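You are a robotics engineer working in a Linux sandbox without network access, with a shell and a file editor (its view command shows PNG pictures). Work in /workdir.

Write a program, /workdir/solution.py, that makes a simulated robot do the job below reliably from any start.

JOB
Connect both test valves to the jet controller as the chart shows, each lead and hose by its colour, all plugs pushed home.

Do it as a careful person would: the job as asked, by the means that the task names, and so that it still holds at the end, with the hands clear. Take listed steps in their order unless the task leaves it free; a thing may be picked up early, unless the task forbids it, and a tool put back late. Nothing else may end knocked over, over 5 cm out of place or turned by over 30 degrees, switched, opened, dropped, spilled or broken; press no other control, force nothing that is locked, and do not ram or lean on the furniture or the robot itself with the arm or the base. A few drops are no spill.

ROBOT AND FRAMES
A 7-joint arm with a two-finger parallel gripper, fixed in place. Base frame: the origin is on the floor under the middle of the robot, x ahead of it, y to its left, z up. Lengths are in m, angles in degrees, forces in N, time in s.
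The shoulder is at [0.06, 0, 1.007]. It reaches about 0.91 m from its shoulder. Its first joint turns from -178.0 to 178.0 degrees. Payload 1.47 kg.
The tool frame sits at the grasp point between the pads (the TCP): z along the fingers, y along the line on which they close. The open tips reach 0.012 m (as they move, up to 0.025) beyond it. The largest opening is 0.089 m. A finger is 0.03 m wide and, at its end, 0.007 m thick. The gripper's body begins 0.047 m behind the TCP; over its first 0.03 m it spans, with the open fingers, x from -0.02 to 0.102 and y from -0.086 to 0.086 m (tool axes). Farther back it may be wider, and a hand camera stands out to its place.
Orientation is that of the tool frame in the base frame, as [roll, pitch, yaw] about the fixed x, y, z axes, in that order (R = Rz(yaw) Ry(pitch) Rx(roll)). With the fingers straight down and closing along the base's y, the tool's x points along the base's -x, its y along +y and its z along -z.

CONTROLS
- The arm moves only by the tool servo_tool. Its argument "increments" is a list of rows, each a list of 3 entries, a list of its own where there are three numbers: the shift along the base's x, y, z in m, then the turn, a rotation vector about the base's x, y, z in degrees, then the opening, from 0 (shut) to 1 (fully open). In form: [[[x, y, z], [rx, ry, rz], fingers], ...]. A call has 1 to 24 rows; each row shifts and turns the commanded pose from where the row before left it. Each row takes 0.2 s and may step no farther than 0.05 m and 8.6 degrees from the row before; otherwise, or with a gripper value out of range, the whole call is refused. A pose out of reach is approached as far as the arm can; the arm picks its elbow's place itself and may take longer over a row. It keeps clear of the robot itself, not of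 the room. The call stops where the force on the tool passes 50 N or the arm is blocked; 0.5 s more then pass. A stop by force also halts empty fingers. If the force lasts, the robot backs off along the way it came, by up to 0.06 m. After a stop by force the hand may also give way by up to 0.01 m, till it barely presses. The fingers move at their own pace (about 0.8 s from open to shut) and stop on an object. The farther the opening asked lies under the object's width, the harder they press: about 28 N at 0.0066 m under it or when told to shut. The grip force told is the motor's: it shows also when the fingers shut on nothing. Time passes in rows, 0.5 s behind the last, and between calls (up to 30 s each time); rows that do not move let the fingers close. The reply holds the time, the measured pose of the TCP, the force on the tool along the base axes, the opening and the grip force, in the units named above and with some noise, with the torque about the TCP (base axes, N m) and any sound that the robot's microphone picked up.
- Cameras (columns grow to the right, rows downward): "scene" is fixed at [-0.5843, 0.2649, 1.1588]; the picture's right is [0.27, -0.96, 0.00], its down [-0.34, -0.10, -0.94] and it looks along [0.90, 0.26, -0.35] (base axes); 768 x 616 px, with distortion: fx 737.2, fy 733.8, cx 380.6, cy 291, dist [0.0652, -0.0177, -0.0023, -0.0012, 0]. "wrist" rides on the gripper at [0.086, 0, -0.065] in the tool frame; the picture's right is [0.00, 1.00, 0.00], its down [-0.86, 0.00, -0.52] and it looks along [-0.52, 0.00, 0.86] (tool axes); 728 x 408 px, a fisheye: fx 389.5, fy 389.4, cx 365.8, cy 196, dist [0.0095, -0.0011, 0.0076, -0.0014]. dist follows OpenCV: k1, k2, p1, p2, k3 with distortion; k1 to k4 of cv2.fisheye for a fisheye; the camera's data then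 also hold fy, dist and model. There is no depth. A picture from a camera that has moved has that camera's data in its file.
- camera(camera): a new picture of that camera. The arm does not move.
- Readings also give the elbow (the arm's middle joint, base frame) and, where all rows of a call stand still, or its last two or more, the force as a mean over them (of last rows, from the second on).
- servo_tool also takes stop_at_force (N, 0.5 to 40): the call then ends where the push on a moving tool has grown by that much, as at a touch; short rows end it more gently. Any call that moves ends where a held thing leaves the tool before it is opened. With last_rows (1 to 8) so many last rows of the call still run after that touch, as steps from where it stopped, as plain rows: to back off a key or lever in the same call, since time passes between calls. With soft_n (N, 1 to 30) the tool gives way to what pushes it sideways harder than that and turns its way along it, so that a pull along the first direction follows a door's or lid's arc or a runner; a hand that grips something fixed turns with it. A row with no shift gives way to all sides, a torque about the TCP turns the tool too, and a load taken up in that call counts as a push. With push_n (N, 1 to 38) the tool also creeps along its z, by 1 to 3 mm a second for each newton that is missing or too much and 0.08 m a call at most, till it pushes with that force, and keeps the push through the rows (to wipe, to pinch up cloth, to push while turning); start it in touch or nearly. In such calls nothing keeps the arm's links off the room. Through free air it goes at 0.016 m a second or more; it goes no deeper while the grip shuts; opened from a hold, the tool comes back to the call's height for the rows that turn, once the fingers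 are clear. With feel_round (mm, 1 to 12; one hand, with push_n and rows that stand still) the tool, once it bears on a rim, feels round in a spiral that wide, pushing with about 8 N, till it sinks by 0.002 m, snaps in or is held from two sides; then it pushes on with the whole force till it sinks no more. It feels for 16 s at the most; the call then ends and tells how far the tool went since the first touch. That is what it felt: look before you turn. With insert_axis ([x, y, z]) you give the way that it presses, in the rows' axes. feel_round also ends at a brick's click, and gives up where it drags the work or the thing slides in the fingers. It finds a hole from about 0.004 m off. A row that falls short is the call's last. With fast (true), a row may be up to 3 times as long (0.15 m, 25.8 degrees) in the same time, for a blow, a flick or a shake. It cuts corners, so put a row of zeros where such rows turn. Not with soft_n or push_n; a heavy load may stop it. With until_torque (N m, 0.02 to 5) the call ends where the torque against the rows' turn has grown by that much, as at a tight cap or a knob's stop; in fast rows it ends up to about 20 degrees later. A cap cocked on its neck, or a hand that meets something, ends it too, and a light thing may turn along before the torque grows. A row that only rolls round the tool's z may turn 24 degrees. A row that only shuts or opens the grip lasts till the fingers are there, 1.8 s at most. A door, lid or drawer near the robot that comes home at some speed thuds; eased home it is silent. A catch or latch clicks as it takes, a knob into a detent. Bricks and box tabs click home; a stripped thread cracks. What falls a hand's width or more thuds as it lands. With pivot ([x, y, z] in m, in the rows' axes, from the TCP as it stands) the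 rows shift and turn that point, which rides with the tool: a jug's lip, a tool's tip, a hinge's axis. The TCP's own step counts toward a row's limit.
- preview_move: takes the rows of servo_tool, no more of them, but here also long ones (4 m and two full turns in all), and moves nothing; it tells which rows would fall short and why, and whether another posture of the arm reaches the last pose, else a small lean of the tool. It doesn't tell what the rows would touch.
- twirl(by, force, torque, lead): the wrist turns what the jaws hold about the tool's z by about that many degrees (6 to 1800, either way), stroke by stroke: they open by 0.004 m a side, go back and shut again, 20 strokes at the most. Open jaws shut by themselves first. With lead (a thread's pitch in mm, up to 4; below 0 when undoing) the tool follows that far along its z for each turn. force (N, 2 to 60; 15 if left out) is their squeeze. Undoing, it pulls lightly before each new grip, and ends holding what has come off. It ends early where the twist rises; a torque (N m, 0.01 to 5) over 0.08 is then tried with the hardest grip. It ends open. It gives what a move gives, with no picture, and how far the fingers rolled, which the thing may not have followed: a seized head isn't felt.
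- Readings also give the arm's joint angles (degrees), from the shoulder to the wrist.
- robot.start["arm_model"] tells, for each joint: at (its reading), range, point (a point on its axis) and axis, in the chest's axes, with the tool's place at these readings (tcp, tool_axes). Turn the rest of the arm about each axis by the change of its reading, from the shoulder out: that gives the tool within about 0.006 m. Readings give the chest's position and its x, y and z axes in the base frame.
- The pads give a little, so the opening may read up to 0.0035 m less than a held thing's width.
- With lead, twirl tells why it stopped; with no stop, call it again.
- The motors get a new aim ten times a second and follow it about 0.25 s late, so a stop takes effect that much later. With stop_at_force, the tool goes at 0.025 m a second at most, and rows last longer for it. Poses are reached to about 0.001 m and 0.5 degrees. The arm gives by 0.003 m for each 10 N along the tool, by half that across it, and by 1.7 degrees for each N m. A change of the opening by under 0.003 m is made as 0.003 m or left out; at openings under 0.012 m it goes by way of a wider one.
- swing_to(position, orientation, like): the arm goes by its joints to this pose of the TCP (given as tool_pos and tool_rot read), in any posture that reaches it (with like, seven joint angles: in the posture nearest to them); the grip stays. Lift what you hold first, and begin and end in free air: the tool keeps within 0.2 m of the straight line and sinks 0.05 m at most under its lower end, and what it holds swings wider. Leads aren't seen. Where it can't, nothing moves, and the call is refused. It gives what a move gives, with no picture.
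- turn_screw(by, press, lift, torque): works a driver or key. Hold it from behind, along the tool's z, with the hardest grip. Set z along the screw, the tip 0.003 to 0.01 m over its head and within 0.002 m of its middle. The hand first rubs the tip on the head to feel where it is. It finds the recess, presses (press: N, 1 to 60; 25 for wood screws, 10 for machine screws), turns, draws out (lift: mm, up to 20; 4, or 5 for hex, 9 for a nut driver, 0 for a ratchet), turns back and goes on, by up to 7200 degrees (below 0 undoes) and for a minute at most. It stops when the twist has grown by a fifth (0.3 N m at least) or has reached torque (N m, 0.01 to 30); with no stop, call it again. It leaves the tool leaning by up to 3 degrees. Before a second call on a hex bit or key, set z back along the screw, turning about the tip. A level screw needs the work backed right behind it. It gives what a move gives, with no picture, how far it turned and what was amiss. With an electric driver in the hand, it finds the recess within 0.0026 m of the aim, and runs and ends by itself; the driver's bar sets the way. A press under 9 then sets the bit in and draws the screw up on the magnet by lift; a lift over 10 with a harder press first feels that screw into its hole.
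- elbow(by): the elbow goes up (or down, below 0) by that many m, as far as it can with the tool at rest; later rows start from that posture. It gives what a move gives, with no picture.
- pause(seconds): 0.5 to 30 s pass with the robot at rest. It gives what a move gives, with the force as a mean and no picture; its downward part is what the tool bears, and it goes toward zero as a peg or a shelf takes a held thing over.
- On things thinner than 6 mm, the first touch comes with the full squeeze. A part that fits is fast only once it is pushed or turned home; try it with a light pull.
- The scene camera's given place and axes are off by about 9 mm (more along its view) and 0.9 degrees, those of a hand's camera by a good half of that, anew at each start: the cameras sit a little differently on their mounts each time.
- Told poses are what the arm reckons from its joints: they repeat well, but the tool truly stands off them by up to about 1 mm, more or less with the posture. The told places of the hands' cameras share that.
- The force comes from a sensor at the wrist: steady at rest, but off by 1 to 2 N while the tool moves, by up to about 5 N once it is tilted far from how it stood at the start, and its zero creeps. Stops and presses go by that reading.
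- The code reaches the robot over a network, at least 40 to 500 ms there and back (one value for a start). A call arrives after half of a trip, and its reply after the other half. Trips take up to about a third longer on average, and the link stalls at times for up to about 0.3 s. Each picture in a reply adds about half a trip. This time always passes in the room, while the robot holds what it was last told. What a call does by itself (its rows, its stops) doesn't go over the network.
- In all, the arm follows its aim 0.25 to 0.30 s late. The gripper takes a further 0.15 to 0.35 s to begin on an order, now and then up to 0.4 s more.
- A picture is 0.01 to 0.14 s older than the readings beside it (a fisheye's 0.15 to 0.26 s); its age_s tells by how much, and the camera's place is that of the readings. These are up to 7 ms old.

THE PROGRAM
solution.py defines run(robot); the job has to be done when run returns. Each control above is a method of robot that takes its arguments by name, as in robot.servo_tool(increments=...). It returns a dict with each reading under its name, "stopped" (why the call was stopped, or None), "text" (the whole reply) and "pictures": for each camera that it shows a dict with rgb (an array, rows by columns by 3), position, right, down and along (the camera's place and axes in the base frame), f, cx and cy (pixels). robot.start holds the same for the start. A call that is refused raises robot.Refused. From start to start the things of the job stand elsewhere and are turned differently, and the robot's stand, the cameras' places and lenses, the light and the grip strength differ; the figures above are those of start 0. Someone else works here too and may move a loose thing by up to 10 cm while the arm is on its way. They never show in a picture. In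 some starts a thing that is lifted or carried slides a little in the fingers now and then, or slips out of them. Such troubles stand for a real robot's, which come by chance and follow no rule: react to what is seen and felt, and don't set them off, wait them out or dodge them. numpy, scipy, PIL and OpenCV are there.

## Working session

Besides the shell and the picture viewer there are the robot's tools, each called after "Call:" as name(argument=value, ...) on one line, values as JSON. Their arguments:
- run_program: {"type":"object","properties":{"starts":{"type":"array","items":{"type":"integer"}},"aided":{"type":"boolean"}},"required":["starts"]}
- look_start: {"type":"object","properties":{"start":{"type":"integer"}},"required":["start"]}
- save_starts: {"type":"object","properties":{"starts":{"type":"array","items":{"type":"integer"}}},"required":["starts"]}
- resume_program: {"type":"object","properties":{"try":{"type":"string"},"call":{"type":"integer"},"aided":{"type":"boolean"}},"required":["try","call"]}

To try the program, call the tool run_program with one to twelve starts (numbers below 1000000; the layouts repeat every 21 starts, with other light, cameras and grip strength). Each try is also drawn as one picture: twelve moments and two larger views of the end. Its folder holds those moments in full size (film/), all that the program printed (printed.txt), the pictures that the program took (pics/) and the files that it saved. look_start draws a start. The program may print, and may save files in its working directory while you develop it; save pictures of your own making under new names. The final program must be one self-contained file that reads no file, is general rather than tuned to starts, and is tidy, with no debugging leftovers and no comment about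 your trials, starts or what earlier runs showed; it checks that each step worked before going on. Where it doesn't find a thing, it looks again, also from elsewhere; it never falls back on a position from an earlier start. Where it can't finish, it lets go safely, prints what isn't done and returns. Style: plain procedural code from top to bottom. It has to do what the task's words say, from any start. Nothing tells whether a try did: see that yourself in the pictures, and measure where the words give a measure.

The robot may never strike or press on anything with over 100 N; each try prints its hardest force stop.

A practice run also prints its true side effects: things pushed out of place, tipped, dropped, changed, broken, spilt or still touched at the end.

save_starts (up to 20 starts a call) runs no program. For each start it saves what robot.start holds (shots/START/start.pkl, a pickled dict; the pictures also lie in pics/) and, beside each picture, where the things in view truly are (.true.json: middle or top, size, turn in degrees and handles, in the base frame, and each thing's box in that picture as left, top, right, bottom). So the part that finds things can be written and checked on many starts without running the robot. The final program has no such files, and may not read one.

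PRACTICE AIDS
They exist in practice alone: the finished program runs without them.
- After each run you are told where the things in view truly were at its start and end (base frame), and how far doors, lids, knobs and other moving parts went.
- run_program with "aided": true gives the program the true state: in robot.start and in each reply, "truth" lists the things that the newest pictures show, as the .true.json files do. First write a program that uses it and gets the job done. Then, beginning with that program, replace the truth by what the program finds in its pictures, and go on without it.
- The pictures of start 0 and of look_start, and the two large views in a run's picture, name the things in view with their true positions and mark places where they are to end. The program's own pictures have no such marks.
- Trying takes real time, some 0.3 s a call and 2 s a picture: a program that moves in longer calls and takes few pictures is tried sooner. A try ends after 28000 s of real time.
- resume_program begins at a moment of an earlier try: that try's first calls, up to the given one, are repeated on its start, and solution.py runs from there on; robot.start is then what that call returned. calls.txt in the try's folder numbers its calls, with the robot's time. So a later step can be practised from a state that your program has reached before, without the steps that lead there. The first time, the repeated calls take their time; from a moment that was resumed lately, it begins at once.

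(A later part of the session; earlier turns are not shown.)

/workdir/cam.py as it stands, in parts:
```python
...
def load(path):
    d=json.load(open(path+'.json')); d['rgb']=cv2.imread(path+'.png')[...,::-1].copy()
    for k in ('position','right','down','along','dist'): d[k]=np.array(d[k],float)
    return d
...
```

```bash
cd /workdir && cat src/m_move.py src/n_pick.py src/p_plugin.py m3.py
```

```text
# ---------------------------------------------------------------- moving

class Trouble(Exception):
    """A step did not work; the text says which."""


def note(job, reply):
    job["reply"] = reply
    job["place"] = np.array(reply["tool_pos"])
    job["axes"] = Rotation.from_euler("xyz", reply["tool_rot"], degrees=True).as_matrix()
    log("  ", *(reply.get(k) for k in ("t", "tool_pos", "tool_rot", "ft_force", "wrist_torque", "grip_width", "gripper_force", "joint angles")), (reply["stopped"] or "")[:90], {k: v for k, v in reply.items() if k not in KNOWN}) #DBG
    return reply


def servo(job, rows, **options):
    """Runs rows of (shift, turn) with the present grip; returns why it stopped early, or None."""
    rows = [[list(map(float, shift)), list(map(float, spin)), job["grip"]] for shift, spin in rows]
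    for first in range(0, len(rows), 24):
        stopped = note(job, job["robot"].servo_tool(increments=rows[first:first + 24], **options))["stopped"]
        if stopped:
            return stopped
    return None


def still(count):
    return [(np.zeros(3), np.zeros(3))] * count


def move(job, place, angles=None, step=0.04, **options):
    """Goes straight to a place and (heading, lean, roll); headings beyond 360 are not wrapped."""
    start = np.array(job["angles"], float)
    end = start if angles is None else np.array(angles, float)
    count = int(np.ceil(max(np.linalg.norm(place - job["place"]) / step, np.abs(end - start).sum() / 7.5, 1)))
    slack = Rotation.from_matrix(job["axes"] @ hand_axes(*start).T).as_rotvec()
    count = max(count, int(np.ceil((np.abs(end - start).sum() + np.degrees(np.linalg.norm(slack))) / 8.0)))
    rows, before = [], job["axes"]
    for part in np.arange(1, count + 1) / count:
        axes = Rotation.from_rotvec(slack * (1 - part)).as_matrix() @ hand_axes(*(start + (end - start) * part))
        rows.append(((place - job["place"]) / count, Rotation.from_matrix(axes @ before.T).as_rotvec(degrees=True)))
        before = axes
    stopped = servo(job, rows, **options)
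    if stopped:
        parts = np.linspace(0, 1, 2 * count + 1)
        end = start + (end - start) * max(
            parts, key=lambda part: np.sum(hand_axes(*(start + (end - start) * part)) * job["axes"]))
    job["angles"] = end
    return stopped


def set_opening(job, width):
    job["grip"] = float(np.clip(width / FULL_OPENING, 0, 1))
    servo(job, still(2))


def look(job):
    """A new view from the hand camera, once the arm is at rest."""
    note(job, job["robot"].pause(seconds=0.5))
    reply = job["robot"].camera(camera="wrist")
    view = make_view(reply["pictures"]["wrist"])
    view["hand"] = (job["place"], job["axes"], job["reply"]["grip_width"])
    job["truth"] = reply.get("truth") #DBG
    PICS.append(dict(reply["pictures"]["wrist"], truth=reply.get("truth"), tool=(job["place"], job["axes"]), mount=job["mount"], tag=job.get("tag"), width=job["reply"]["grip_width"], filled=list(job["filled"]))); log("PIC", len(PICS) - 1, job.get("tag")) #DBG
    return mounted(view, job["mount"])


def settle(job, place, angles=None):
    """Goes to a place nearby and corrects what the arm falls short by."""
    for _ in range(3):
        move(job, place, angles)
        if np.linalg.norm(job["place"] - place) < 0.0005:
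            break


def feel_to(job, place, angles=None, force=4.0):
    """Moves slowly and stops at a touch; tells whether it got there."""
    for _ in range(6):
        start = job["place"]
        if not move(job, place, angles, step=0.02, stop_at_force=force):
            return True
        if np.linalg.norm(job["place"] - start) < 0.003:
            break
    return False


def reachable(job, place, axes):
    return np.linalg.norm(place - axes[:, 2] * WRIST_LENGTH - job["shoulder"]) < WRIST_REACH


def wrist_heading(job, place, heading):
    """The heading, plus or minus full turns, that lies within the wrist's range at this place."""
    outward = np.degrees(np.arctan2(*(place - job["shoulder"])[1::-1]))
    return outward + 168 + wrap(heading - outward - 168)


def look_at(job, target, heading, lean, distance, roll=0.0):
    """Aims the camera at a target and takes a view, tilting the hand further where it has to."""
    for more_lean, more_roll in sorted(itertools.product(range(0, 61, 3), range(-48, 49, 3)), key=np.linalg.norm):
        angles = (heading, lean + more_lean, roll + more_roll)
        axes = hand_axes(*angles)
        place = target - axes @ (CAMERA_PLACE + CAMERA_ALONG * distance)
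        if reachable(job, place, axes):
            break
    if "row" in job:
        while clearance(job, place, axes, job["reply"]["grip_width"]) < 0.012:
            place = place + 0.005 * UP
    move(job, place, angles)
    return look(job)


def find_sockets(job):
    """Finds the row of sockets from above, then measures it and the camera's mount from close by."""
    for x, y in ((0.26, 0.40), (0.18, 0.45), (0.36, 0.42), (0.26, 0.30), (0.08, 0.42)):
        move(job, np.array([x, y, 1.13]), (90 if x > 0.2 else 110, 0, 0))
        found = find_row(look(job), 0.785)
        if found is None:
            continue
        middle, heading = found
        along = np.cross(level(heading), UP)
        views = [look_at(job, middle + along * at, heading + swing, lean, distance)
                 for at, swing, lean, distance in SURVEY]
        fitted = adjust(views, {"heading": heading, "origins": np.tile(middle, (3, 1))})
        move(job, job["place"] + 0.1 * UP)
        if fitted is not None:
            job["row"], job["mount"] = fitted
            return
    raise Trouble("the sockets were not found")


def begin(robot):
    job = {"robot": robot, "grip": 1.0, "mount": np.zeros(6), "filled": []}
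    note(job, robot.start)
    joints = robot.start["joint angles"]
    heading = np.degrees(np.arctan2(-job["axes"][1, 0], -job["axes"][0, 0]))
    unwrapped = joints[0] + joints[2] - joints[6] + 180
    job["angles"] = np.array([unwrapped + wrap(heading - unwrapped), 0, 0])
    job["shoulder"] = np.array(robot.start["chest position"]) + robot.start["arm_model"]["point"][1]
    return job


# ---------------------------------------------------------------- picking up a plug

def rise_clear(job):
    """Draws the hand straight back until the fingertips are above the equipment."""
    missing = row_frame(job)[0][2] + 0.15 - job["place"][2]
    if missing > 0.003:
        move(job, job["place"] + job["axes"][:, 2] / job["axes"][2, 2] * missing, step=0.02)


def overview(job, at=0.0):
    """A view of the bench from high above a place along the row."""
    origin, frame = row_frame(job)
    rise_clear(job)
    place = origin + frame @ (at, -0.19, 0.36 if at == 0 else 0.27)
    job["grip"] = 1.0
    move(job, place, (job["row"]["heading"] + (25 if at < 0 else 0), -6, 0))
    return add_colour_maps(job, look(job))


def measure_plug(job, colour, pose):
    """Measures a plug from close by, in two views; returns (pose, views) or None."""
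    views = []
    for roll in (-14, 14):
        heading = wrist_heading(job, pose[:3], pose[3])
        views.append(add_colour_maps(job, look_at(job, plug_middle(pose), heading, -12, 0.21, roll)))
        found = find_plugs(job, views[-1], colour, plug_middle(pose), (0.04, 0.04))
        if found:
            pose = found[0][1]
        elif roll > 0:
            return None
    score, pose = refine_plug(views, colour, pose, True)
    log("measured", colour, round(score, 2), np.round(pose, 4), truth_error(job, colour, pose)) #DBG
    return (pose, views) if score > 0.45 else None


def plan_grasp(job, pose):
    """The hand's pose for taking a lying plug: (cost, place, angles), or None where there is no room."""
    floor = row_frame(job)[0][2]
    heading = wrist_heading(job, pose[:3], pose[3])
    point = pose[:3] - plug_axis(pose) * GRIP_BACK
    tips = np.concatenate([block_points(block) for block in hand_blocks(GRIP_OPENING)[[0, 5]]])
    options = itertools.product((0, 6, 12, 18, 24, -6), range(-18, 19, 3))
    for lean, roll in sorted(options, key=lambda option: abs(option[0]) + 1.5 * abs(option[1])):
        angles = (heading, lean, roll)
        axes = hand_axes(*angles)
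        depth = ((point + tips @ axes.T)[:, 2].min() - floor) / -axes[2, 2]
        place = point + axes[:, 2] * min(depth, 0.008 - finger_tip(GRIP_OPENING))
        if reachable(job, place, axes) and all(
                clearance(job, place - axes[:, 2] * up, axes, GRIP_OPENING) > 0.002 for up in (0, 0.015, 0.03, 0.05)):
            return abs(lean) + 1.5 * abs(roll), place, angles
    return None


def holds_plug(job):
    return abs(job["reply"]["grip_width"] - 2 * PLUG_RADIUS) < 0.0013


def grip(job):
    set_opening(job, 0.0)
    servo(job, still(3))


def pick_up(job, pose, place, angles):
    """Takes a plug; returns where it sits in the hand (x, z, pitch), or None."""
    down = hand_axes(*angles)[:, 2]
    job["grip"] = GRIP_OPENING / FULL_OPENING
    move(job, place - down * 0.125, angles)
    if feel_to(job, place - down * 0.02):
        settle(job, place - down * 0.02, angles)
        move(job, place + down * 0.002, step=0.004, stop_at_force=3.0)
    front = (pose[:3] - job["place"]) @ job["axes"]
    rise = np.degrees(np.arcsin(-plug_axis(pose) @ job["axes"][:, 2]))
    depth = finger_tip(2 * PLUG_RADIUS) - (plug_middle(pose) - job["place"]) @ job["axes"][:, 2]
    log("grasp", np.round(angles), "depth", round(depth * 1000, 1), "front", np.round(front * 1000, 1), "rise", round(rise, 1)) #DBG
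    if depth < 0.001:
        return None
    grip(job)
    return np.array([front[0], front[2], rise]) if holds_plug(job) else None


# ---------------------------------------------------------------- plugging in

def held_front(held):
    return np.array([held[0], 0.0, held[1]])


def socket_pose(job, name, held):
    """The hand's place and angles with the held plug home in a socket."""
    socket = socket_places(job["row"])[name]
    for roll in sorted(range(-36, 37, 3), key=abs):
        angles = (job["row"]["heading"], -held[2], roll)
        axes = hand_axes(*angles)
        place = socket - axes @ held_front(held)
        if reachable(job, place, axes):
            return place, angles
    raise Trouble(f"{name} is out of reach")


def carry(job, name, held):
    """Takes the held plug to the front of a socket, turning it so that its cable swings round in front."""
    origin, frame = row_frame(job)
    home, angles = socket_pose(job, name, held)
    near = home - frame[:, 1] * (PLUG_PIN + 0.015)
    high = origin[2] + 0.15
    up = -job["axes"][:, 2]
    stops = [(job["place"] + up * (high - job["place"][2]) / up[2], None)]
    if job["angles"][0] > angles[0] + 210:
        beside = np.clip((job["place"] - origin) @ frame[:, 0], *((near - origin) @ frame[:, 0] + np.array([0.1, 0.2])))
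        stops.append((origin + frame @ (beside, -0.22, 0.15), (angles[0] + 180, 0, 0)))
        stops.append((origin + frame @ ((near - origin) @ frame[:, 0], -0.19, 0.15), (angles[0] + 70, 0, 0)))
    stops.append((near - frame[:, 1] * 0.02 - hand_axes(*angles)[:, 2] * 0.06, angles))
    stops.append((near, angles))
    for place, angles in stops:
        if not feel_to(job, place, angles, force=7.0) or not holds_plug(job):
            return False
        job["tag"] = "carry"; look(job); log("held", np.round(held, 4), truth_held(job)) #DBG
    return True


def depth_in(job, name, held):
    """How far the held plug still is from home (below zero), by the hand's pose."""
    return (job["place"] + job["axes"] @ held_front(held) - socket_places(job["row"])[name]) @ level(job["row"]["heading"])


def enter(job, name, held):
    """Feels the pin into the socket's hole; tells whether it is in."""
    inward = level(job["row"]["heading"])
    home, angles = socket_pose(job, name, held)
    settle(job, home - inward * (PLUG_PIN + 0.003), angles)
    servo(job, still(3), push_n=9.0, feel_round=6.0, insert_axis=list(inward))
    log("entered", round(depth_in(job, name, held) * 1000, 1), job["reply"]["stopped"]) #DBG
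    return depth_in(job, name, held) > 0.003 - PLUG_PIN


def force_felt(job):
    return np.array(job["reply"].get("mean force", job["reply"]["ft_force"]))


def push(job, name, held, most_force, most_depth):
    """Pushes along the socket's axis in small steps, keeping the hand square; tells whether it snapped home."""
    inward = level(job["row"]["heading"])
    square = hand_axes(*job["angles"])
    servo(job, still(3))
    zero = np.zeros(3)
    for _ in range(60):
        force = force_felt(job) - zero
        side = force - inward * (force @ inward)
        spin = Rotation.from_matrix(square @ job["axes"].T).as_rotvec(degrees=True)
        ahead = 0.0015 if np.linalg.norm(side) < 3.0 else 0.0003
        servo(job, [(inward * ahead + side * 0.00018, spin * 0.7)] + still(2), pivot=list(map(float, job["axes"] @ held_front(held))))
        log("push", round(depth_in(job, name, held) * 1000, 1), np.round(force_felt(job), 1)) #DBG
        if "snap" in str(job["reply"].get("heard")):
            return True
        if -force_felt(job) @ inward > most_force or depth_in(job, name, held) > most_depth:
            break
    return False


def ease_off(job):
    """Takes the load off the hand."""
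    square = hand_axes(*job["angles"])
    for _ in range(8):
        force = force_felt(job)
        if np.linalg.norm(force) < 3.5:
            break
        inward = level(job["row"]["heading"])
        spin = Rotation.from_matrix(square @ job["axes"].T).as_rotvec(degrees=True)
        servo(job, [(force * 0.00015 + inward * (force @ inward) * 0.00015, spin * 0.7)] + still(2))
def run(robot):
    job = begin(robot)
    try:
        job["tag"] = "survey"
        find_sockets(job)
        origin, frame = row_frame(job)
        for colour in ("yellow", "blue", "black", "green"):
            for name in CHART[colour][::-1]:
                job["tag"] = "over"
                view = overview(job); robot.camera(camera="scene")
                found = [(s, p) for s, p in find_plugs(job, view, colour, origin - 0.1 * frame[:, 1], (0.55, 0.2)) if s > 0.5][:2]
                log("FOUND", colour, name, [(round(s, 2), np.round(p, 3)) for s, p in found])
                if not found: continue
                pose = min((p for s, p in found), key=lambda p: wrist_heading(job, p[:3], p[3]))
                job["tag"] = "close"
                m = measure_plug(job, colour, pose)
                if not m: continue
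                pose, views = m
                plan = plan_grasp(job, pose)
                log("plan", plan)
                if not plan: continue
                held = pick_up(job, pose, *plan[1:])
                if held is not None and carry(job, name, held) and enter(job, name, held):
                    ok = push(job, name, held, 36, 0.002)
                    log("PUSHED", ok); ease_off(job); job["filled"].append(name)
                job["tag"] = "done"
                set_opening(job, GRIP_OPENING); servo(job, still(2)); move(job, job["place"] - job["axes"][:, 2] * 0.04); look(job)
        overview(job); robot.camera(camera="scene")
    finally:
        save(job)
```

```bash
cd /workdir && cat x5.py dev.py lg.py pv.py kin.py; cat runs/013_start0/log.txt | tail -40 | cut -c1-260
```

```text
def tp(job):
    job["truth"]=job["robot"].camera(camera="wrist")["truth"]; log([ (t["centre"],t["yaw"],t["tilt"]) for t in job["truth"] if t["name"]=="green hose plug" and t["centre"][2]>.77])
def back(job,n,R0,y):
    for k in range(30):
        F=np.array(job["reply"]["ft_force"]); lat=F-n*(F@n)
        rv=Rotation.from_matrix(R0@job["axes"].T).as_rotvec(degrees=True)
        st=servo(job,[(-n*(0.004 if F[1]<10 else 0.0015)+lat*0.00015,rv*0.7)])
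        if job["place"][1]<y or F[1]>28: break
def run(robot):
    _,job=pickle.load(open(f"/workdir/runs/006_start0/pics.pkl","rb")); job["robot"]=robot; job["angles"]=np.array((90,0,0.)); job["grip"]=0.; job["filled"]=[]
    note(job,robot.pause(seconds=0.5)); n=level(90); R0=hand_axes(90); S=socket_places(job["row"])["AIR 2"]
    p0=job["place"].copy()
    log("enter"); servo(job,[(n*0.0035,np.zeros(3))]*5); tp(job)
    for N,soft,dz in ((38,2,0),(30,1,0.002)):
        log("shoulder"); job["grip"]=.022/.089; servo(job,still(1)); move(job,S-n*0.054+dz*UP,(90,0,0),step=0.015); job["grip"]=0.; servo(job,still(1)); tp(job)
        for k in range(2):
            servo(job,still(7),push_n=N,insert_axis=list(n),soft_n=soft); tp(job)
            if job["reply"].get("heard"): break
        log("ease"); servo(job,[(-n*0.003,np.zeros(3))]*4,soft_n=2); tp(job)
        job["grip"]=.022/.089; servo(job,still(1)); move(job,S-n*0.024,(90,0,0),step=0.015); tp(job)
        if dz: break
        job["grip"]=0.; servo(job,still(1))
        back(job,n,R0,0.555); move(job,S-n*0.027,(90,0,0),step=0.003); tp(job)
import sys,glob,json,numpy as np,cv2
from cam import load
from mont import mont
def lib():
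    g={'DBG':[]}
    src=''.join(open(f).read() for f in sorted(glob.glob('/workdir/src/[a-y]_*.py')))
    open('/tmp/lib_src.py','w').write(src)
    exec(compile(src,'/tmp/lib_src.py','exec'),g); g['log']=print; return g
globals().update(lib())
def V(path,mount=np.zeros(6)): return mounted(make_view(load(path.replace('.png',''))),mount)
def show(img): return np.clip(np.nan_to_num(img)*170,0,255).astype(np.uint8)[...,::-1].copy()
import pickle
def run_pics(run):
    P,job=pickle.load(open(f'/workdir/runs/{run}/pics.pkl','rb'))
    def view(k):
        p=dict(P[k]); 
        if isinstance(p['rgb'],bytes): p['rgb']=cv2.imdecode(np.frombuffer(p['rgb'],np.uint8),1)
        v=mounted(make_view(p),job['mount']); v['hand']=(*p['tool'],p['width']); job['filled']=p.get('filled',[]); job['truth']=p['truth']; job['place'],job['axes']=p['tool']; return v
    return P,job,view
import sys,re
L=open(sys.argv[1]+'/log.txt').read().split('\n'); a,b=float(sys.argv[2]),float(sys.argv[3]); t=0; prev=None
for l in L:
    m=re.match(r'\s+([\d.]+) \[(.*?)\] \[(.*?)\] \[(.*?)\] \[(.*?)\] (\S+) (\S+) \[(.*?)\] ?(.*)',l)
    if m:
        t=float(m[1]); 
        p=[float(x)*1000 for x in m[2].split(',')]; j=m[8].split(', ')
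        ex=re.sub(r"'mean force': \[.*?\],? ?|'stops so far': '.*?',? ?|'stopped in row.*?[\"'][,}]",'',m[9]).replace('{}','').replace('stopped in row','STOP')[:150]
        l=f"{t:.0f} {p[0]:.1f} {p[1]:.1f} {p[2]:.1f} r {m[3].replace(',','')} F {m[4].replace(',','')} T {m[5].replace(',','')} w{float(m[6])*1000:.1f} g{m[7]} j7 {j[6]} {ex}"
        if prev and max(abs(x-y) for x,y in zip(p,prev[0]))<.25 and abs(float(m[6])-prev[1])<.0003 and not ex.strip() and len(sys.argv)<5: continue
        prev=(p,float(m[6]))
    if a<=t<=b: print(l)
import numpy as np,sys,pickle,cv2
from mont import mont
P,job=pickle.load(open(sys.argv[1]+'/pics.pkl','rb')); ims=[]
K=[]
for k in sys.argv[4:]: K+=[k] if k.lstrip('-').isdigit() else [str(i) for i,p in enumerate(P) if p['tag']==k]
for k in K:
    a=P[int(k)]['rgb']; a=cv2.imdecode(np.frombuffer(a,np.uint8),1) if isinstance(a,bytes) else a; a=a[...,::-1].copy(); a=cv2.convertScaleAbs(a,alpha=1.4); cv2.putText(a,k+' '+str(P[int(k)]['tag']),(5,20),0,.7,(0,0,255),2); ims.append(a)
mont(ims,'v/a.png',int(sys.argv[2]),float(sys.argv[3]))
import numpy as np, pickle
from scipy.spatial.transform import Rotation as Rot
s=pickle.load(open('shots/0/start.pkl','rb')); M=s['arm_model']; CH=np.array(s['chest position'])
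def fk(q):
    R=np.eye(3); t=np.zeros(3); ax=[];pt=[]
    for a,p,d in zip(np.array(M['axis']),np.array(M['point']),np.radians(np.array(q)-M['at'])):
        ax.append(R@a); pt.append(R@p+t+CH)
        Q=Rot.from_rotvec(a/np.linalg.norm(a)*d).as_matrix(); t=t+R@(p-Q@p); R=R@Q
    return R@M['tcp']+t+CH, R@np.array(M['tool_axes']).T, np.array(ax), np.array(pt)
def ik(q,p,R,j3=None):
    q=np.array(q,float)
    for it in range(100):
        x,Q,ax,pt=fk(q); e=np.r_[p-x,Rot.from_matrix(R@Q.T).as_rotvec()*.3]
        J=np.vstack([np.cross(ax,x-pt).T,ax.T*.3])
        if j3 is not None: J=np.vstack([J,[0,0,.1,0,0,0,0]]); e=np.r_[e,np.radians(j3-q[2])*.1]
        dq=J.T@np.linalg.solve(J@J.T+1e-4*np.eye(len(e)),e); dq*=min(1,.2/np.abs(dq).max()); q+=np.degrees(dq)
        if np.abs(e).max()<1e-5: break
    return q,np.abs(e).max()
if __name__=='__main__':
    from base import down
    print(fk([81.9, 23.0, 7.8, 116.7, -4.9, 40.5, 92.8])[0], fk([44.8, 7.6, 22.3, 132.3, 13.4, 23.1, 144.7])[0])
    for x,y in ((0.05,.56),(.2,.56),(.35,.56),(.48,.565),(.6,.52)):
        for roll in (0,15,25,35,45):
            R=Rot.from_euler('y',-roll,degrees=True).as_matrix()@down(-90)
            o=''
            for j3 in (0,-20,-40,-60,-80):
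                q,e=ik([60,30,0,100,0,50,-170],np.array([x,y,.785])-R[:,2]*.018,R,j3); o+=f'| j4 {q[3]:.0f} j5 {q[4]:.0f} j6 {q[5]:.0f} j7 {q[6]:.0f} ' if e<1e-3 else '| --- '
            print(x,roll,o)
shoulder
   234.9 [0.3218, 0.5578, 0.8038] [-179.9, -0.5, -90.1] [0.0, -0.3, -0.2] [0.06, 0.0, 0.0] 0.0224 0.1 [94.0, 46.2, -38.5, 87.9, 31.8, 57.7, 136.8]  {'mean force': [0.01, -0.47, -0.13], 'stops so far': '2, the hardest at 74 N'}
   236.1 [0.3212, 0.5346, 0.7851] [-179.8, 0.9, -90.1] [-0.1, -0.3, 0.1] [0.04, 0.01, 0.01] 0.0224 0.0 [95.2, 43.5, -38.1, 96.2, 33.3, 51.2, 133.6]  {'stops so far': '2, the hardest at 74 N'}
   237.5 [0.3216, 0.5339, 0.7846] [-179.8, 0.8, -89.7] [0.5, -2.6, 0.1] [0.03, 0.0, -0.03] 0.0076 28.4 [95.1, 43.5, -38.1, 96.3, 33.2, 51.2, 133.2]  {'mean force': [0.02, -1.3, 0.09], 'stops so far': '2, the hardest at 74 N'}
[([0.322, 0.567, 0.785], 180.0, 89)]
   239.6 [0.3217, 0.5404, 0.7848] [179.9, -0.3, -90.1] [0.3, -23.8, -1.0] [0.07, 0.0, 0.0] 0.0076 27.6 [94.3, 45.2, -37.7, 93.0, 32.6, 53.6, 134.8]  {'mean force': [-3.05, -26.1, 3.21], 'heard': 'snap', 'stops so far': '2, the hardest at 74 N'}
[([0.322, 0.573, 0.785], 180.0, 89)]
ease
   241.0 [0.3215, 0.5402, 0.7846] [-179.8, 1.9, -88.7] [4.5, -2.0, -6.8] [-0.09, -0.01, -0.14] 0.0076 28.1 [94.4, 43.5, -37.1, 95.9, 33.6, 50.2, 132.2]  {'stops so far': '2, the hardest at 74 N'}
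[([0.322, 0.573, 0.785], 179.0, 89)]
   242.7 [0.3216, 0.5404, 0.7848] [-179.7, 1.9, -88.7] [-0.2, -0.3, -0.1] [0.06, -0.03, 0.0] 0.022 0.1 [94.4, 43.5, -37.1, 95.9, 33.6, 50.1, 132.2]  {'mean force': [-0.24, -0.9, -0.17], 'stops so far': '2, the hardest at 74 N'}
   243.7 [0.3183, 0.5619, 0.7893] [-180.0, 0.8, -89.8] [-0.4, -0.1, 0.0] [0.02, -0.06, 0.01] 0.022 0.0 [93.3, 46.8, -36.7, 88.9, 32.7, 54.7, 136.1]  {'stops so far': '2, the hardest at 74 N'}
[([0.322, 0.573, 0.785], -180.0, 89)]
   245.0 [0.3214, 0.5621, 0.7897] [-179.8, 0.8, -90.1] [4.1, 1.7, 0.1] [0.02, -0.07, -0.11] 0.0137 27.8 [93.2, 46.9, -36.8, 88.7, 32.7, 54.6, 136.2]  {'mean force': [2.68, 1.25, -0.17], 'stops so far': '2, the hardest at 74 N'}
   245.8 [0.3215, 0.5621, 0.7899] [-179.8, 0.6, -90.0] [6.5, 11.3, -0.1] [0.02, -0.08, -0.19] 0.0137 27.7 [93.2, 47.0, -36.8, 88.5, 32.5, 54.9, 136.3]  {'stops so far': '2, the hardest at 74 N'}
   246.6 [0.3217, 0.5621, 0.79] [179.7, 0.4, -89.8] [5.5, 13.7, -0.1] [0.06, -0.1, -0.18] 0.0137 27.7 [92.7, 47.1, -36.6, 87.9, 32.5, 55.6, 136.0]  {'stops so far': '2, the hardest at 74 N'}
   247.4 [0.3215, 0.562, 0.79] [-179.7, 0.2, -89.9] [5.7, 15.4, -1.1] [0.16, -0.08, -0.16] 0.0137 27.7 [93.1, 47.2, -36.9, 88.1, 32.1, 55.4, 136.6]  {'stops so far': '2, the hardest at 74 N'}
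   248.2 [0.3216, 0.562, 0.79] [179.8, 0.2, -89.9] [4.3, 17.2, -0.2] [0.16, -0.1, -0.14] 0.0137 27.4 [92.7, 47.1, -36.6, 87.9, 32.3, 55.7, 136.3]  {'stops so far': '2, the hardest at 74 N'}
   248.9 [0.3217, 0.5619, 0.79] [179.9, 0.2, -89.8] [4.7, 20.6, -0.7] [0.18, -0.11, -0.16] 0.0137 28.1 [92.8, 47.1, -36.6, 87.9, 32.2, 55.7, 136.3]  {'stops so far': '2, the hardest at 74 N'}
   249.7 [0.3217, 0.5617, 0.79] [179.9, 0.2, -89.8] [5.2, 23.0, -1.8] [0.12, -0.1, -0.17] 0.0137 27.5 [92.8, 47.1, -36.6, 88.0, 32.2, 55.6, 136.2]  {'stops so far': '2, the hardest at 74 N'}
   250.5 [0.3215, 0.5612, 0.7899] [-180.0, 0.1, -90.1] [5.1, 24.6, -2.3] [0.11, -0.1, -0.15] 0.0137 28.1 [92.9, 47.0, -36.8, 88.1, 32.2, 55.6, 136.6]  {'stops so far': '2, the hardest at 74 N'}
   251.3 [0.3216, 0.5607, 0.79] [179.9, 0.1, -90.0] [4.4, 26.9, -2.8] [0.04, -0.09, -0.14] 0.0137 27.8 [92.9, 47.0, -36.7, 88.2, 32.1, 55.6, 136.4]  {'stops so far': '2, the hardest at 74 N'}
   252.3 [0.327, 0.5459, 0.7885] [179.9, -0.9, -90.2] [0.6, -1.0, 0.1] [0.12, 0.03, 0.02] 0.0137 27.9 [93.0, 46.0, -37.3, 90.4, 31.6, 55.4, 135.7]  {'heard': 'pop', 'stops so far': '2, the hardest at 74 N'}
   254.0 [0.3242, 0.548, 0.785] [179.9, -0.9, -90.5] [0.1, -16.4, 4.3] [0.09, -0.05, -0.01] 0.0133 28.2 [93.0, 46.6, -37.0, 90.0, 31.8, 55.3, 136.3]  {'stops so far': '2, the hardest at 74 N'}
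[([0.325, 0.559, 0.78], 179.0, 88)]
shoulder
   255.9 [0.3241, 0.5481, 0.7848] [179.9, -0.9, -90.4] [0.0, -0.3, 0.2] [0.06, 0.0, 0.01] 0.022 0.1 [93.0, 46.5, -36.9, 90.1, 31.7, 55.1, 136.2]  {'mean force': [-0.08, -0.43, 0.03], 'stops so far': '2, the hardest at 74 N'}
   256.9 [0.3168, 0.5397, 0.7881] [-179.8, 0.5, -89.7] [-0.1, -0.2, 0.1] [0.03, -0.01, 0.0] 0.022 0.0 [94.8, 43.4, -37.2, 95.2, 31.9, 51.8, 134.9]  {'stops so far': '2, the hardest at 74 N'}
   258.3 [0.3171, 0.5388, 0.7882] [-179.8, 0.5, -89.7] [-0.3, -0.2, -0.1] [0.04, -0.06, 0.01] 0.0 22.2 [94.8, 43.3, -37.2, 95.4, 31.8, 51.8, 134.8]  {'mean force': [-0.19, -0.27, -0.19], 'stops so far': '2, the hardest at 74 N'}
[]
   260.3 [0.318, 0.5687, 0.7878] [-179.9, 0.8, -89.6] [-10.3, -32.0, 11.2] [0.74, -0.17, 0.12] 0.0 21.1 [92.3, 47.8, -35.5, 86.8, 32.0, 55.1, 137.0]  {'mean force': [-3.02, -9.38, 3.4], 'stops so far': '2, the hardest at 74 N'}
[]
   262.4 [0.3179, 0.5689, 0.7877] [-179.8, 1.2, -90.1] [-0.3, -28.8, 0.1] [0.35, -0.24, 0.03] 0.0 21.8 [92.5, 47.4, -35.5, 87.6, 32.1, 54.3, 137.2]  {'mean force': [-1.76, -27.13, 2.28], 'stops so far': '2, the hardest at 74 N'}
[]
ease
   263.9 [0.3144, 0.5686, 0.792] [-179.2, 1.5, -88.7] [1.6, -5.3, -2.4] [-0.12, -0.07, -0.05] 0.0 21.6 [93.4, 46.3, -35.7, 89.0, 31.5, 53.3, 136.4]  {'stops so far': '2, the hardest at 74 N'}
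[]
   265.6 [0.3143, 0.5684, 0.7919] [-179.2, 1.4, -88.8] [-0.7, -1.0, -0.2] [0.02, -0.05, -0.01] 0.022 0.0 [93.3, 46.3, -35.6, 88.8, 31.4, 53.5, 136.5]  {'mean force': [-0.56, -0.84, -0.04], 'stops so far': '2, the hardest at 74 N'}
   266.4 [0.3189, 0.5646, 0.7888] [179.7, 0.8, -89.6] [0.0, -0.2, 0.1] [0.05, 0.0, -0.01] 0.022 0.1 [92.1, 46.8, -35.3, 88.0, 31.8, 54.8, 136.4]  {'stops so far': '2, the hardest at 74 N'}
[]
```

View /workdir/start0/pics/000_scene.png

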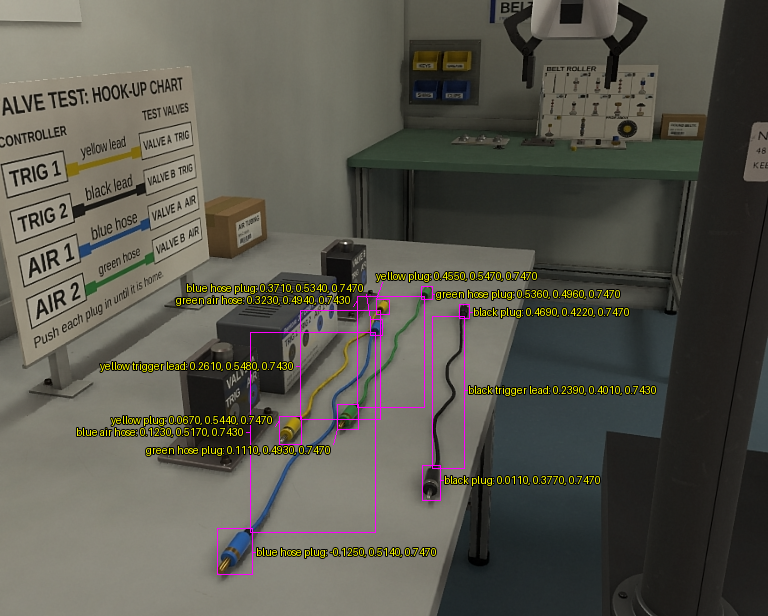

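```bash
cd /workdir && ls runs/004_start1 runs/011_start0 runs/011_start0/film v; nproc; free -g
```

```text
runs/004_start1:
calls.txt
film
film.png
pics
printed.txt
solution.py

runs/011_start0:
calls.txt
film
film.png
log.txt
pics
pics.pkl
printed.txt
solution.py

runs/011_start0/film:
00_0s.png
01_39s.png
02_60s.png
03_97s.png
04_120s.png
05_196s.png
06_240s.png
07_345s.png
08_438s.png
09_581s.png
10_670s.png
11_707s.png

v:
a.png
sc0.png
sc1.png
sc2.png
sc3.png
sc4.png
wr.png
2
               total        used        free      shared  buff/cache   available
Mem:               3           0           3           0           0           3
Swap:              0           0           0
```

```bash
cd /workdir && ls shots/0 shots/0/pics && python3 - <<'E'
import json,glob,numpy as np
for s in range(21):
    fs=glob.glob(f'shots/{s}/pics/*scene*.true.json')
    if not fs: print(s,'none'); continue
    T=json.load(open(fs[0]))
    if isinstance(T,dict): T=T.get('things',T)
    if s==0: print(T[0])
    c=[t for t in T if 'controller' in t['name']]
    o=''
    cx,cy=c[0]['centre'][:2] if c and 'centre' in c[0] else (0,0)
    for col in ('yellow','green','black','blue'):
        P=sorted([t for t in T if col in t['name'] and 'plug' in t['name']],key=lambda t:t['centre'][0])
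        o+=f' | {col[:3]} '+' '.join(f"({(t['centre'][0]-cx)*1000:.0f},{(t['centre'][1]-cy+.04)*1000:.0f},{t['yaw']:.0f})" for t in P)
    print(s,round(cx,3),round(cy-.04,3),o)
E
```

```text
shots/0:
pics
start.pkl

shots/0/pics:
000_scene.json
000_scene.png
000_scene.true.json
000_wrist.json
000_wrist.png
000_wrist.true.json
{'name': 'blue air hose', 'centre': [0.123, 0.517, 0.743], 'corners': [[0.347, 0.531, 0.747], [0.347, 0.531, 0.747], [-0.101, 0.514, 0.747], [-0.101, 0.514, 0.747]], 'top_z': 0.747, 'box': [250, 332, 375, 532]}
0 0 -0.04  | yel (67,584,91) (455,587,91) | gre (111,533,88) (536,536,-90) | bla (11,417,96) (469,462,96) | blu (-125,554,90) (371,574,97)
1 0 -0.04  | yel (60,581,86) (447,556,87) | gre (-47,527,87) (374,502,-93) | bla (85,490,-92) (536,559,99) | blu (119,434,97) (612,489,97)
2 0 -0.04  | yel (129,614,88) (517,602,89) | gre (-59,558,90) (365,559,90) | bla (61,533,89) (517,522,93) | blu (72,496,94) (561,567,-82)
3 0 -0.04  | yel (128,641,48) (484,506,-100) | gre (-18,581,-100) (394,484,70) | bla (117,492,96) (570,563,96) | blu (-13,443,88) (482,420,88)
4 0 -0.04  | yel (140,510,87) (527,530,95) | gre (20,488,-94) (444,483,90) | bla (-51,486,83) (406,434,84) | blu (55,377,96) (549,427,96)
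5 0 -0.04  | yel (142,532,89) (530,527,90) | gre (160,486,91) (584,489,-90) | bla (60,415,84) (517,364,84) | blu (168,396,-75) (661,452,97)
6 0 -0.04  | yel (118,575,91) (506,580,92) | gre (132,532,88) (556,514,-93) | bla (4,519,86) (463,487,86) | blu (27,432,89) (523,418,88)
7 0 -0.04  | yel (-61,626,92) (327,639,93) | gre (24,586,95) (447,619,-86) | bla (36,528,92) (496,541,92) | blu (-128,478,92) (368,495,92)
8 0 -0.04  | yel (-64,464,100) (319,529,101) | gre (149,329,134) (513,463,-94) | bla (53,429,89) (513,419,89) | blu (-111,404,87) (384,371,86)
9 0 -0.04  | yel (-15,630,89) (373,621,90) | gre (-74,587,81) (349,566,-93) | bla (-83,501,71) (367,508,-99) | blu (-165,584,72) (313,475,-96)
10 0 -0.04  | yel (222,538,87) (609,516,88) | gre (79,500,85) (503,500,-85) | bla (239,418,99) (693,491,100) | blu (14,374,93) (509,401,93)
11 0 -0.04  | yel (4,528,90) (392,528,91) | gre (57,483,89) (481,478,-92) | bla (51,451,-89) (510,445,89) | blu (-87,494,78) (397,385,77)
12 0 -0.04  | yel (-62,533,85) (325,501,86) | gre (-169,446,96) (253,492,-84) | bla (-101,413,94) (358,437,94) | blu (-185,408,86) (310,377,87)
13 0 -0.04  | yel (116,557,-70) (500,562,87) | gre (26,578,84) (445,525,-90) | bla (0,426,96) (459,471,-88) | blu (-18,494,-99) (471,433,84)
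14 0 -0.04  | yel (53,514,92) (441,526,-89) | gre (205,475,106) (613,567,-62) | bla (9,398,94) (467,428,94) | blu (147,389,92) (643,384,87)
15 0 -0.04  | yel (-32,511,94) (355,537,95) | gre (-115,495,-93) (299,551,112) | bla (-53,456,81) (402,454,86) | blu (-148,363,91) (348,371,91)
16 0 -0.04  | yel (164,569,-100) (546,507,122) | gre (-5,501,93) (417,518,-89) | bla (84,490,88) (535,452,-79) | blu (156,459,99) (646,520,-84)
17 0 -0.04  | yel (-24,573,91) (364,577,92) | gre (96,547,86) (519,520,-94) | bla (-39,524,89) (421,514,-92) | blu (-20,413,94) (475,444,94)
18 0 -0.04  | yel (6,629,90) (394,625,90) | gre (6,581,91) (430,589,-89) | bla (78,540,84) (535,492,84) | blu (-118,511,86) (377,477,86)
19 0 -0.04  | yel (39,494,115) (417,557,-75) | gre (152,593,76) (558,479,-98) | bla (-44,552,86) (412,495,-94) | blu (113,440,-77) (597,552,100)
20 none
```

View /workdir/runs/011_start0/film.png

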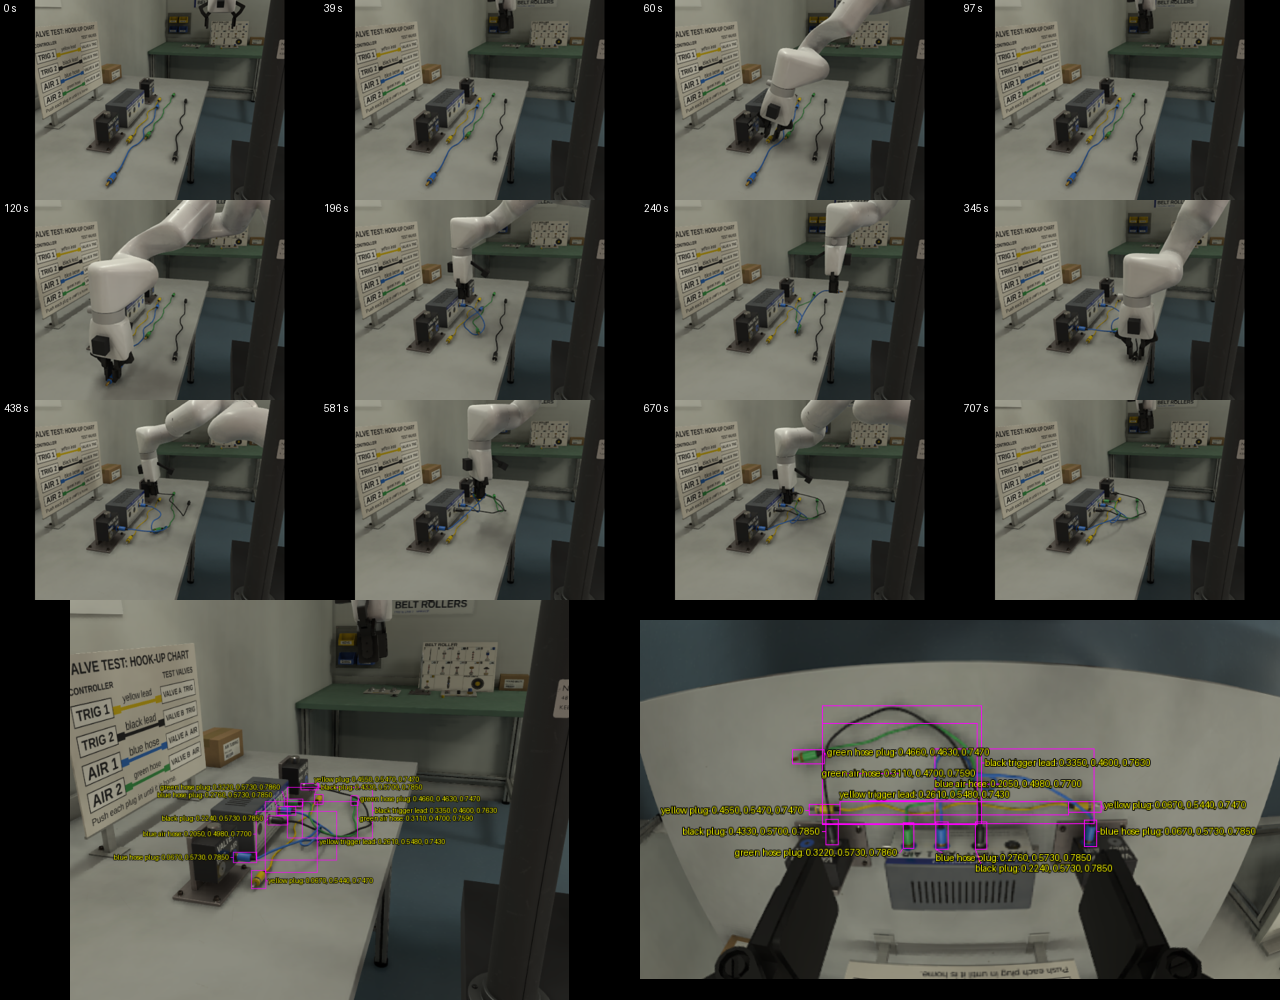

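```bash
cd /workdir && cat > lay.py <<'E'
import json,glob,numpy as np,pickle
def layout(s):
    T={}
    for f in glob.glob(f'/workdir/shots/{s}/pics/*.true.json'):
        for t in json.load(open(f)): T[(t['name'],tuple(t.get('centre',[0])))]=t
    return list(T.values())
if __name__=='__main__':
    print(sorted({t['name'] for t in layout(0)}))
    print([t for t in layout(0) if 'plug' not in t['name'] and 'lead' not in t['name'] and 'hose' not in t['name']][:5])
E
python3 lay.py; grep -h "adjust\|row" runs/004_start*/printed.txt | head -20; head -c 600 runs/004_start1/printed.txt; ls runs/004_start1/pics | head -30
```

```text
t=3.1 tool_pos=[0.2696, 0.3804, 1.1289] tool_rot=[-179.8, 0.1, 90.1] ft_force=[-0.3, 0.2, 0.1] grip_width=0.0888 gripper_force=0.1 joint angles=[51.5, -7.2, 8.7, 98.1, 1.2, 89.3, -30.0] stopped=None
t=6.3 tool_pos=[0.2692, 0.3805, 1.1303] tool_rot=[179.8, 0.2, -0.4] ft_force=[-0.4, -0.1, -0.2] grip_width=0.0888 gripper_force=0.0 joint angles=[45.1, -7.4, 14.6, 97.9, 1.9, 89.5, 59.9] stopped=None
t=9.4 tool_pos=[0.2711, 0.3806, 1.1304] tool_rot=[179.7, -0.1, -89.7] ft_force=[-0.5, 0.1, 0.0] grip_width=0.0888 gripper_force=0.1 joint angles=[38.6, -7.5, 20.3, 97.6, 2.8, 89.6, 148.3] stopped=None
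000_scene.json
000_scene.png
000_wrist.json
000_wrist.png
006_wrist.json
006_wrist.png
009_wrist.json
009_wrist.png
011_wrist.json
011_wrist.pngTraceback (most recent call last):
  File "/workdir/lay.py", line 8, in <module>
    print(sorted({t['name'] for t in layout(0)}))
                                     ~~~~~~^^^
  File "/workdir/lay.py", line 5, in layout
    for t in json.load(open(f)): T[(t['name'],tuple(t.get('centre',[0])))]=t
                                    ~^^^^^^^^
TypeError: string indices must be integers, not 'str'
```

```bash
cd /workdir && python3 - <<'E'
import json
T=json.load(open('shots/0/pics/000_scene.true.json')); print(type(T), list(T) if isinstance(T,dict) else len(T))
for t in T['things']: print(t)
E
cat t9.py; ls shots runs/002_start20 runs/002_start20/pics
```

```text
<class 'dict'> ['time_s', 'things']
{'name': 'blue air hose', 'centre': [0.123, 0.517, 0.743], 'corners': [[0.347, 0.531, 0.747], [0.347, 0.531, 0.747], [-0.101, 0.514, 0.747], [-0.101, 0.514, 0.747]], 'top_z': 0.747, 'box': [250, 332, 375, 532]}
{'name': 'blue hose plug', 'centre': [-0.125, 0.514, 0.747], 'size': [0.014, 0.014, 0.052], 'yaw': 90.0, 'tilt': 90, 'foot_top_z': [0.74, 0.754], 'box': [217, 528, 252, 574]}
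{'name': 'blue hose plug', 'centre': [0.371, 0.534, 0.747], 'size': [0.014, 0.014, 0.052], 'yaw': 97.0, 'tilt': 90, 'foot_top_z': [0.74, 0.754], 'box': [370, 319, 382, 335]}
{'name': 'black trigger lead', 'centre': [0.239, 0.401, 0.743], 'corners': [[0.445, 0.42, 0.747], [0.445, 0.42, 0.747], [0.035, 0.379, 0.747], [0.035, 0.379, 0.747]], 'top_z': 0.747, 'box': [432, 316, 464, 468]}
{'name': 'black plug', 'centre': [0.011, 0.377, 0.747], 'size': [0.014, 0.014, 0.052], 'yaw': 96.0, 'tilt': 90, 'foot_top_z': [0.74, 0.754], 'box': [422, 465, 440, 500]}
{'name': 'black plug', 'centre': [0.469, 0.422, 0.747], 'size': [0.014, 0.014, 0.052], 'yaw': 96.0, 'tilt': 90, 'foot_top_z': [0.74, 0.754], 'box': [459, 304, 469, 318]}
{'name': 'green air hose', 'centre': [0.323, 0.494, 0.743], 'corners': [[0.512, 0.495, 0.747], [0.512, 0.495, 0.747], [0.135, 0.492, 0.747], [0.135, 0.492, 0.747]], 'top_z': 0.747, 'box': [357, 296, 424, 407]}
{'name': 'green hose plug', 'centre': [0.111, 0.493, 0.747], 'size': [0.014, 0.014, 0.052], 'yaw': 88.0, 'tilt': 90, 'foot_top_z': [0.74, 0.754], 'box': [337, 404, 358, 429]}
{'name': 'green hose plug', 'centre': [0.536, 0.496, 0.747], 'size': [0.014, 0.014, 0.052], 'yaw': -90.0, 'tilt': 90, 'foot_top_z': [0.74, 0.754], 'box': [421, 286, 432, 299]}
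{'name': 'yellow trigger lead', 'centre': [0.261, 0.548, 0.743], 'corners': [[0.431, 0.547, 0.747], [0.431, 0.547, 0.747], [0.091, 0.544, 0.747], [0.091, 0.544, 0.747]], 'top_z': 0.747, 'box': [300, 310, 380, 419]}
{'name': 'yellow plug', 'centre': [0.067, 0.544, 0.747], 'size': [0.014, 0.014, 0.052], 'yaw': 91.0, 'tilt': 90, 'foot_top_z': [0.74, 0.754], 'box': [279, 416, 301, 444]}
{'name': 'yellow plug', 'centre': [0.455, 0.547, 0.747], 'size': [0.014, 0.014, 0.052], 'yaw': 91.0, 'tilt': 90, 'foot_top_z': [0.74, 0.754], 'box': [376, 299, 389, 314]}
from dev import *
import json,time
ims=[]
for s in range(11):
    v=V(f'runs/004_start{s}/pics/006_wrist.png'); mid,h=find_row(v,.785)
    job={'row':{'heading':h,'origins':np.tile(mid,(3,1))},'filled':[]}
    R=hand_axes(90); v['hand']=(v['place']-R@CAMERA_PLACE,R,.089)
    t0=time.time(); add_colour_maps(job,v); o,fr=row_frame(job)
    T=json.load(open(f'shots/{s}/pics/000_scene.true.json'))['things']; out=''
    for col in CHART:
        f=find_plugs(job,v,col,o-fr[:,1]*.1,(.55,.2)); out+=' | '+col[:3]
        for sc,p in f:
            c=p[:3]-plug_axis(p)*.012; d=min(np.linalg.norm(c-t['centre']) for t in T if 'plug' in t['name'] and col in t['name'])
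            out+=f' {sc:.2f}/{d*1000:.0f}/{p[3]%360:.0f}'
    print(s,out,round(time.time()-t0,1))
    im=show(v['image'])//2
    for col,c in (('yellow',(0,255,255)),('green',(0,255,0)),('blue',(255,100,0)),('black',(255,0,255))):
        m=v['maps'][col]; im=(im*(1-np.nan_to_num(m))[...,None]+np.nan_to_num(m)[...,None]*c).astype(np.uint8)
    im[np.isnan(m),2]+=80; ims.append(im)
mont(ims[:6],'v/a.png',2,1.0)
runs/002_start20:
pics

runs/002_start20/pics:
000_scene.json
000_scene.png
000_wrist.json
000_wrist.png

shots:
0
1
10
11
12
13
14
15
16
17
18
19
2
3
4
5
6
7
8
9
```

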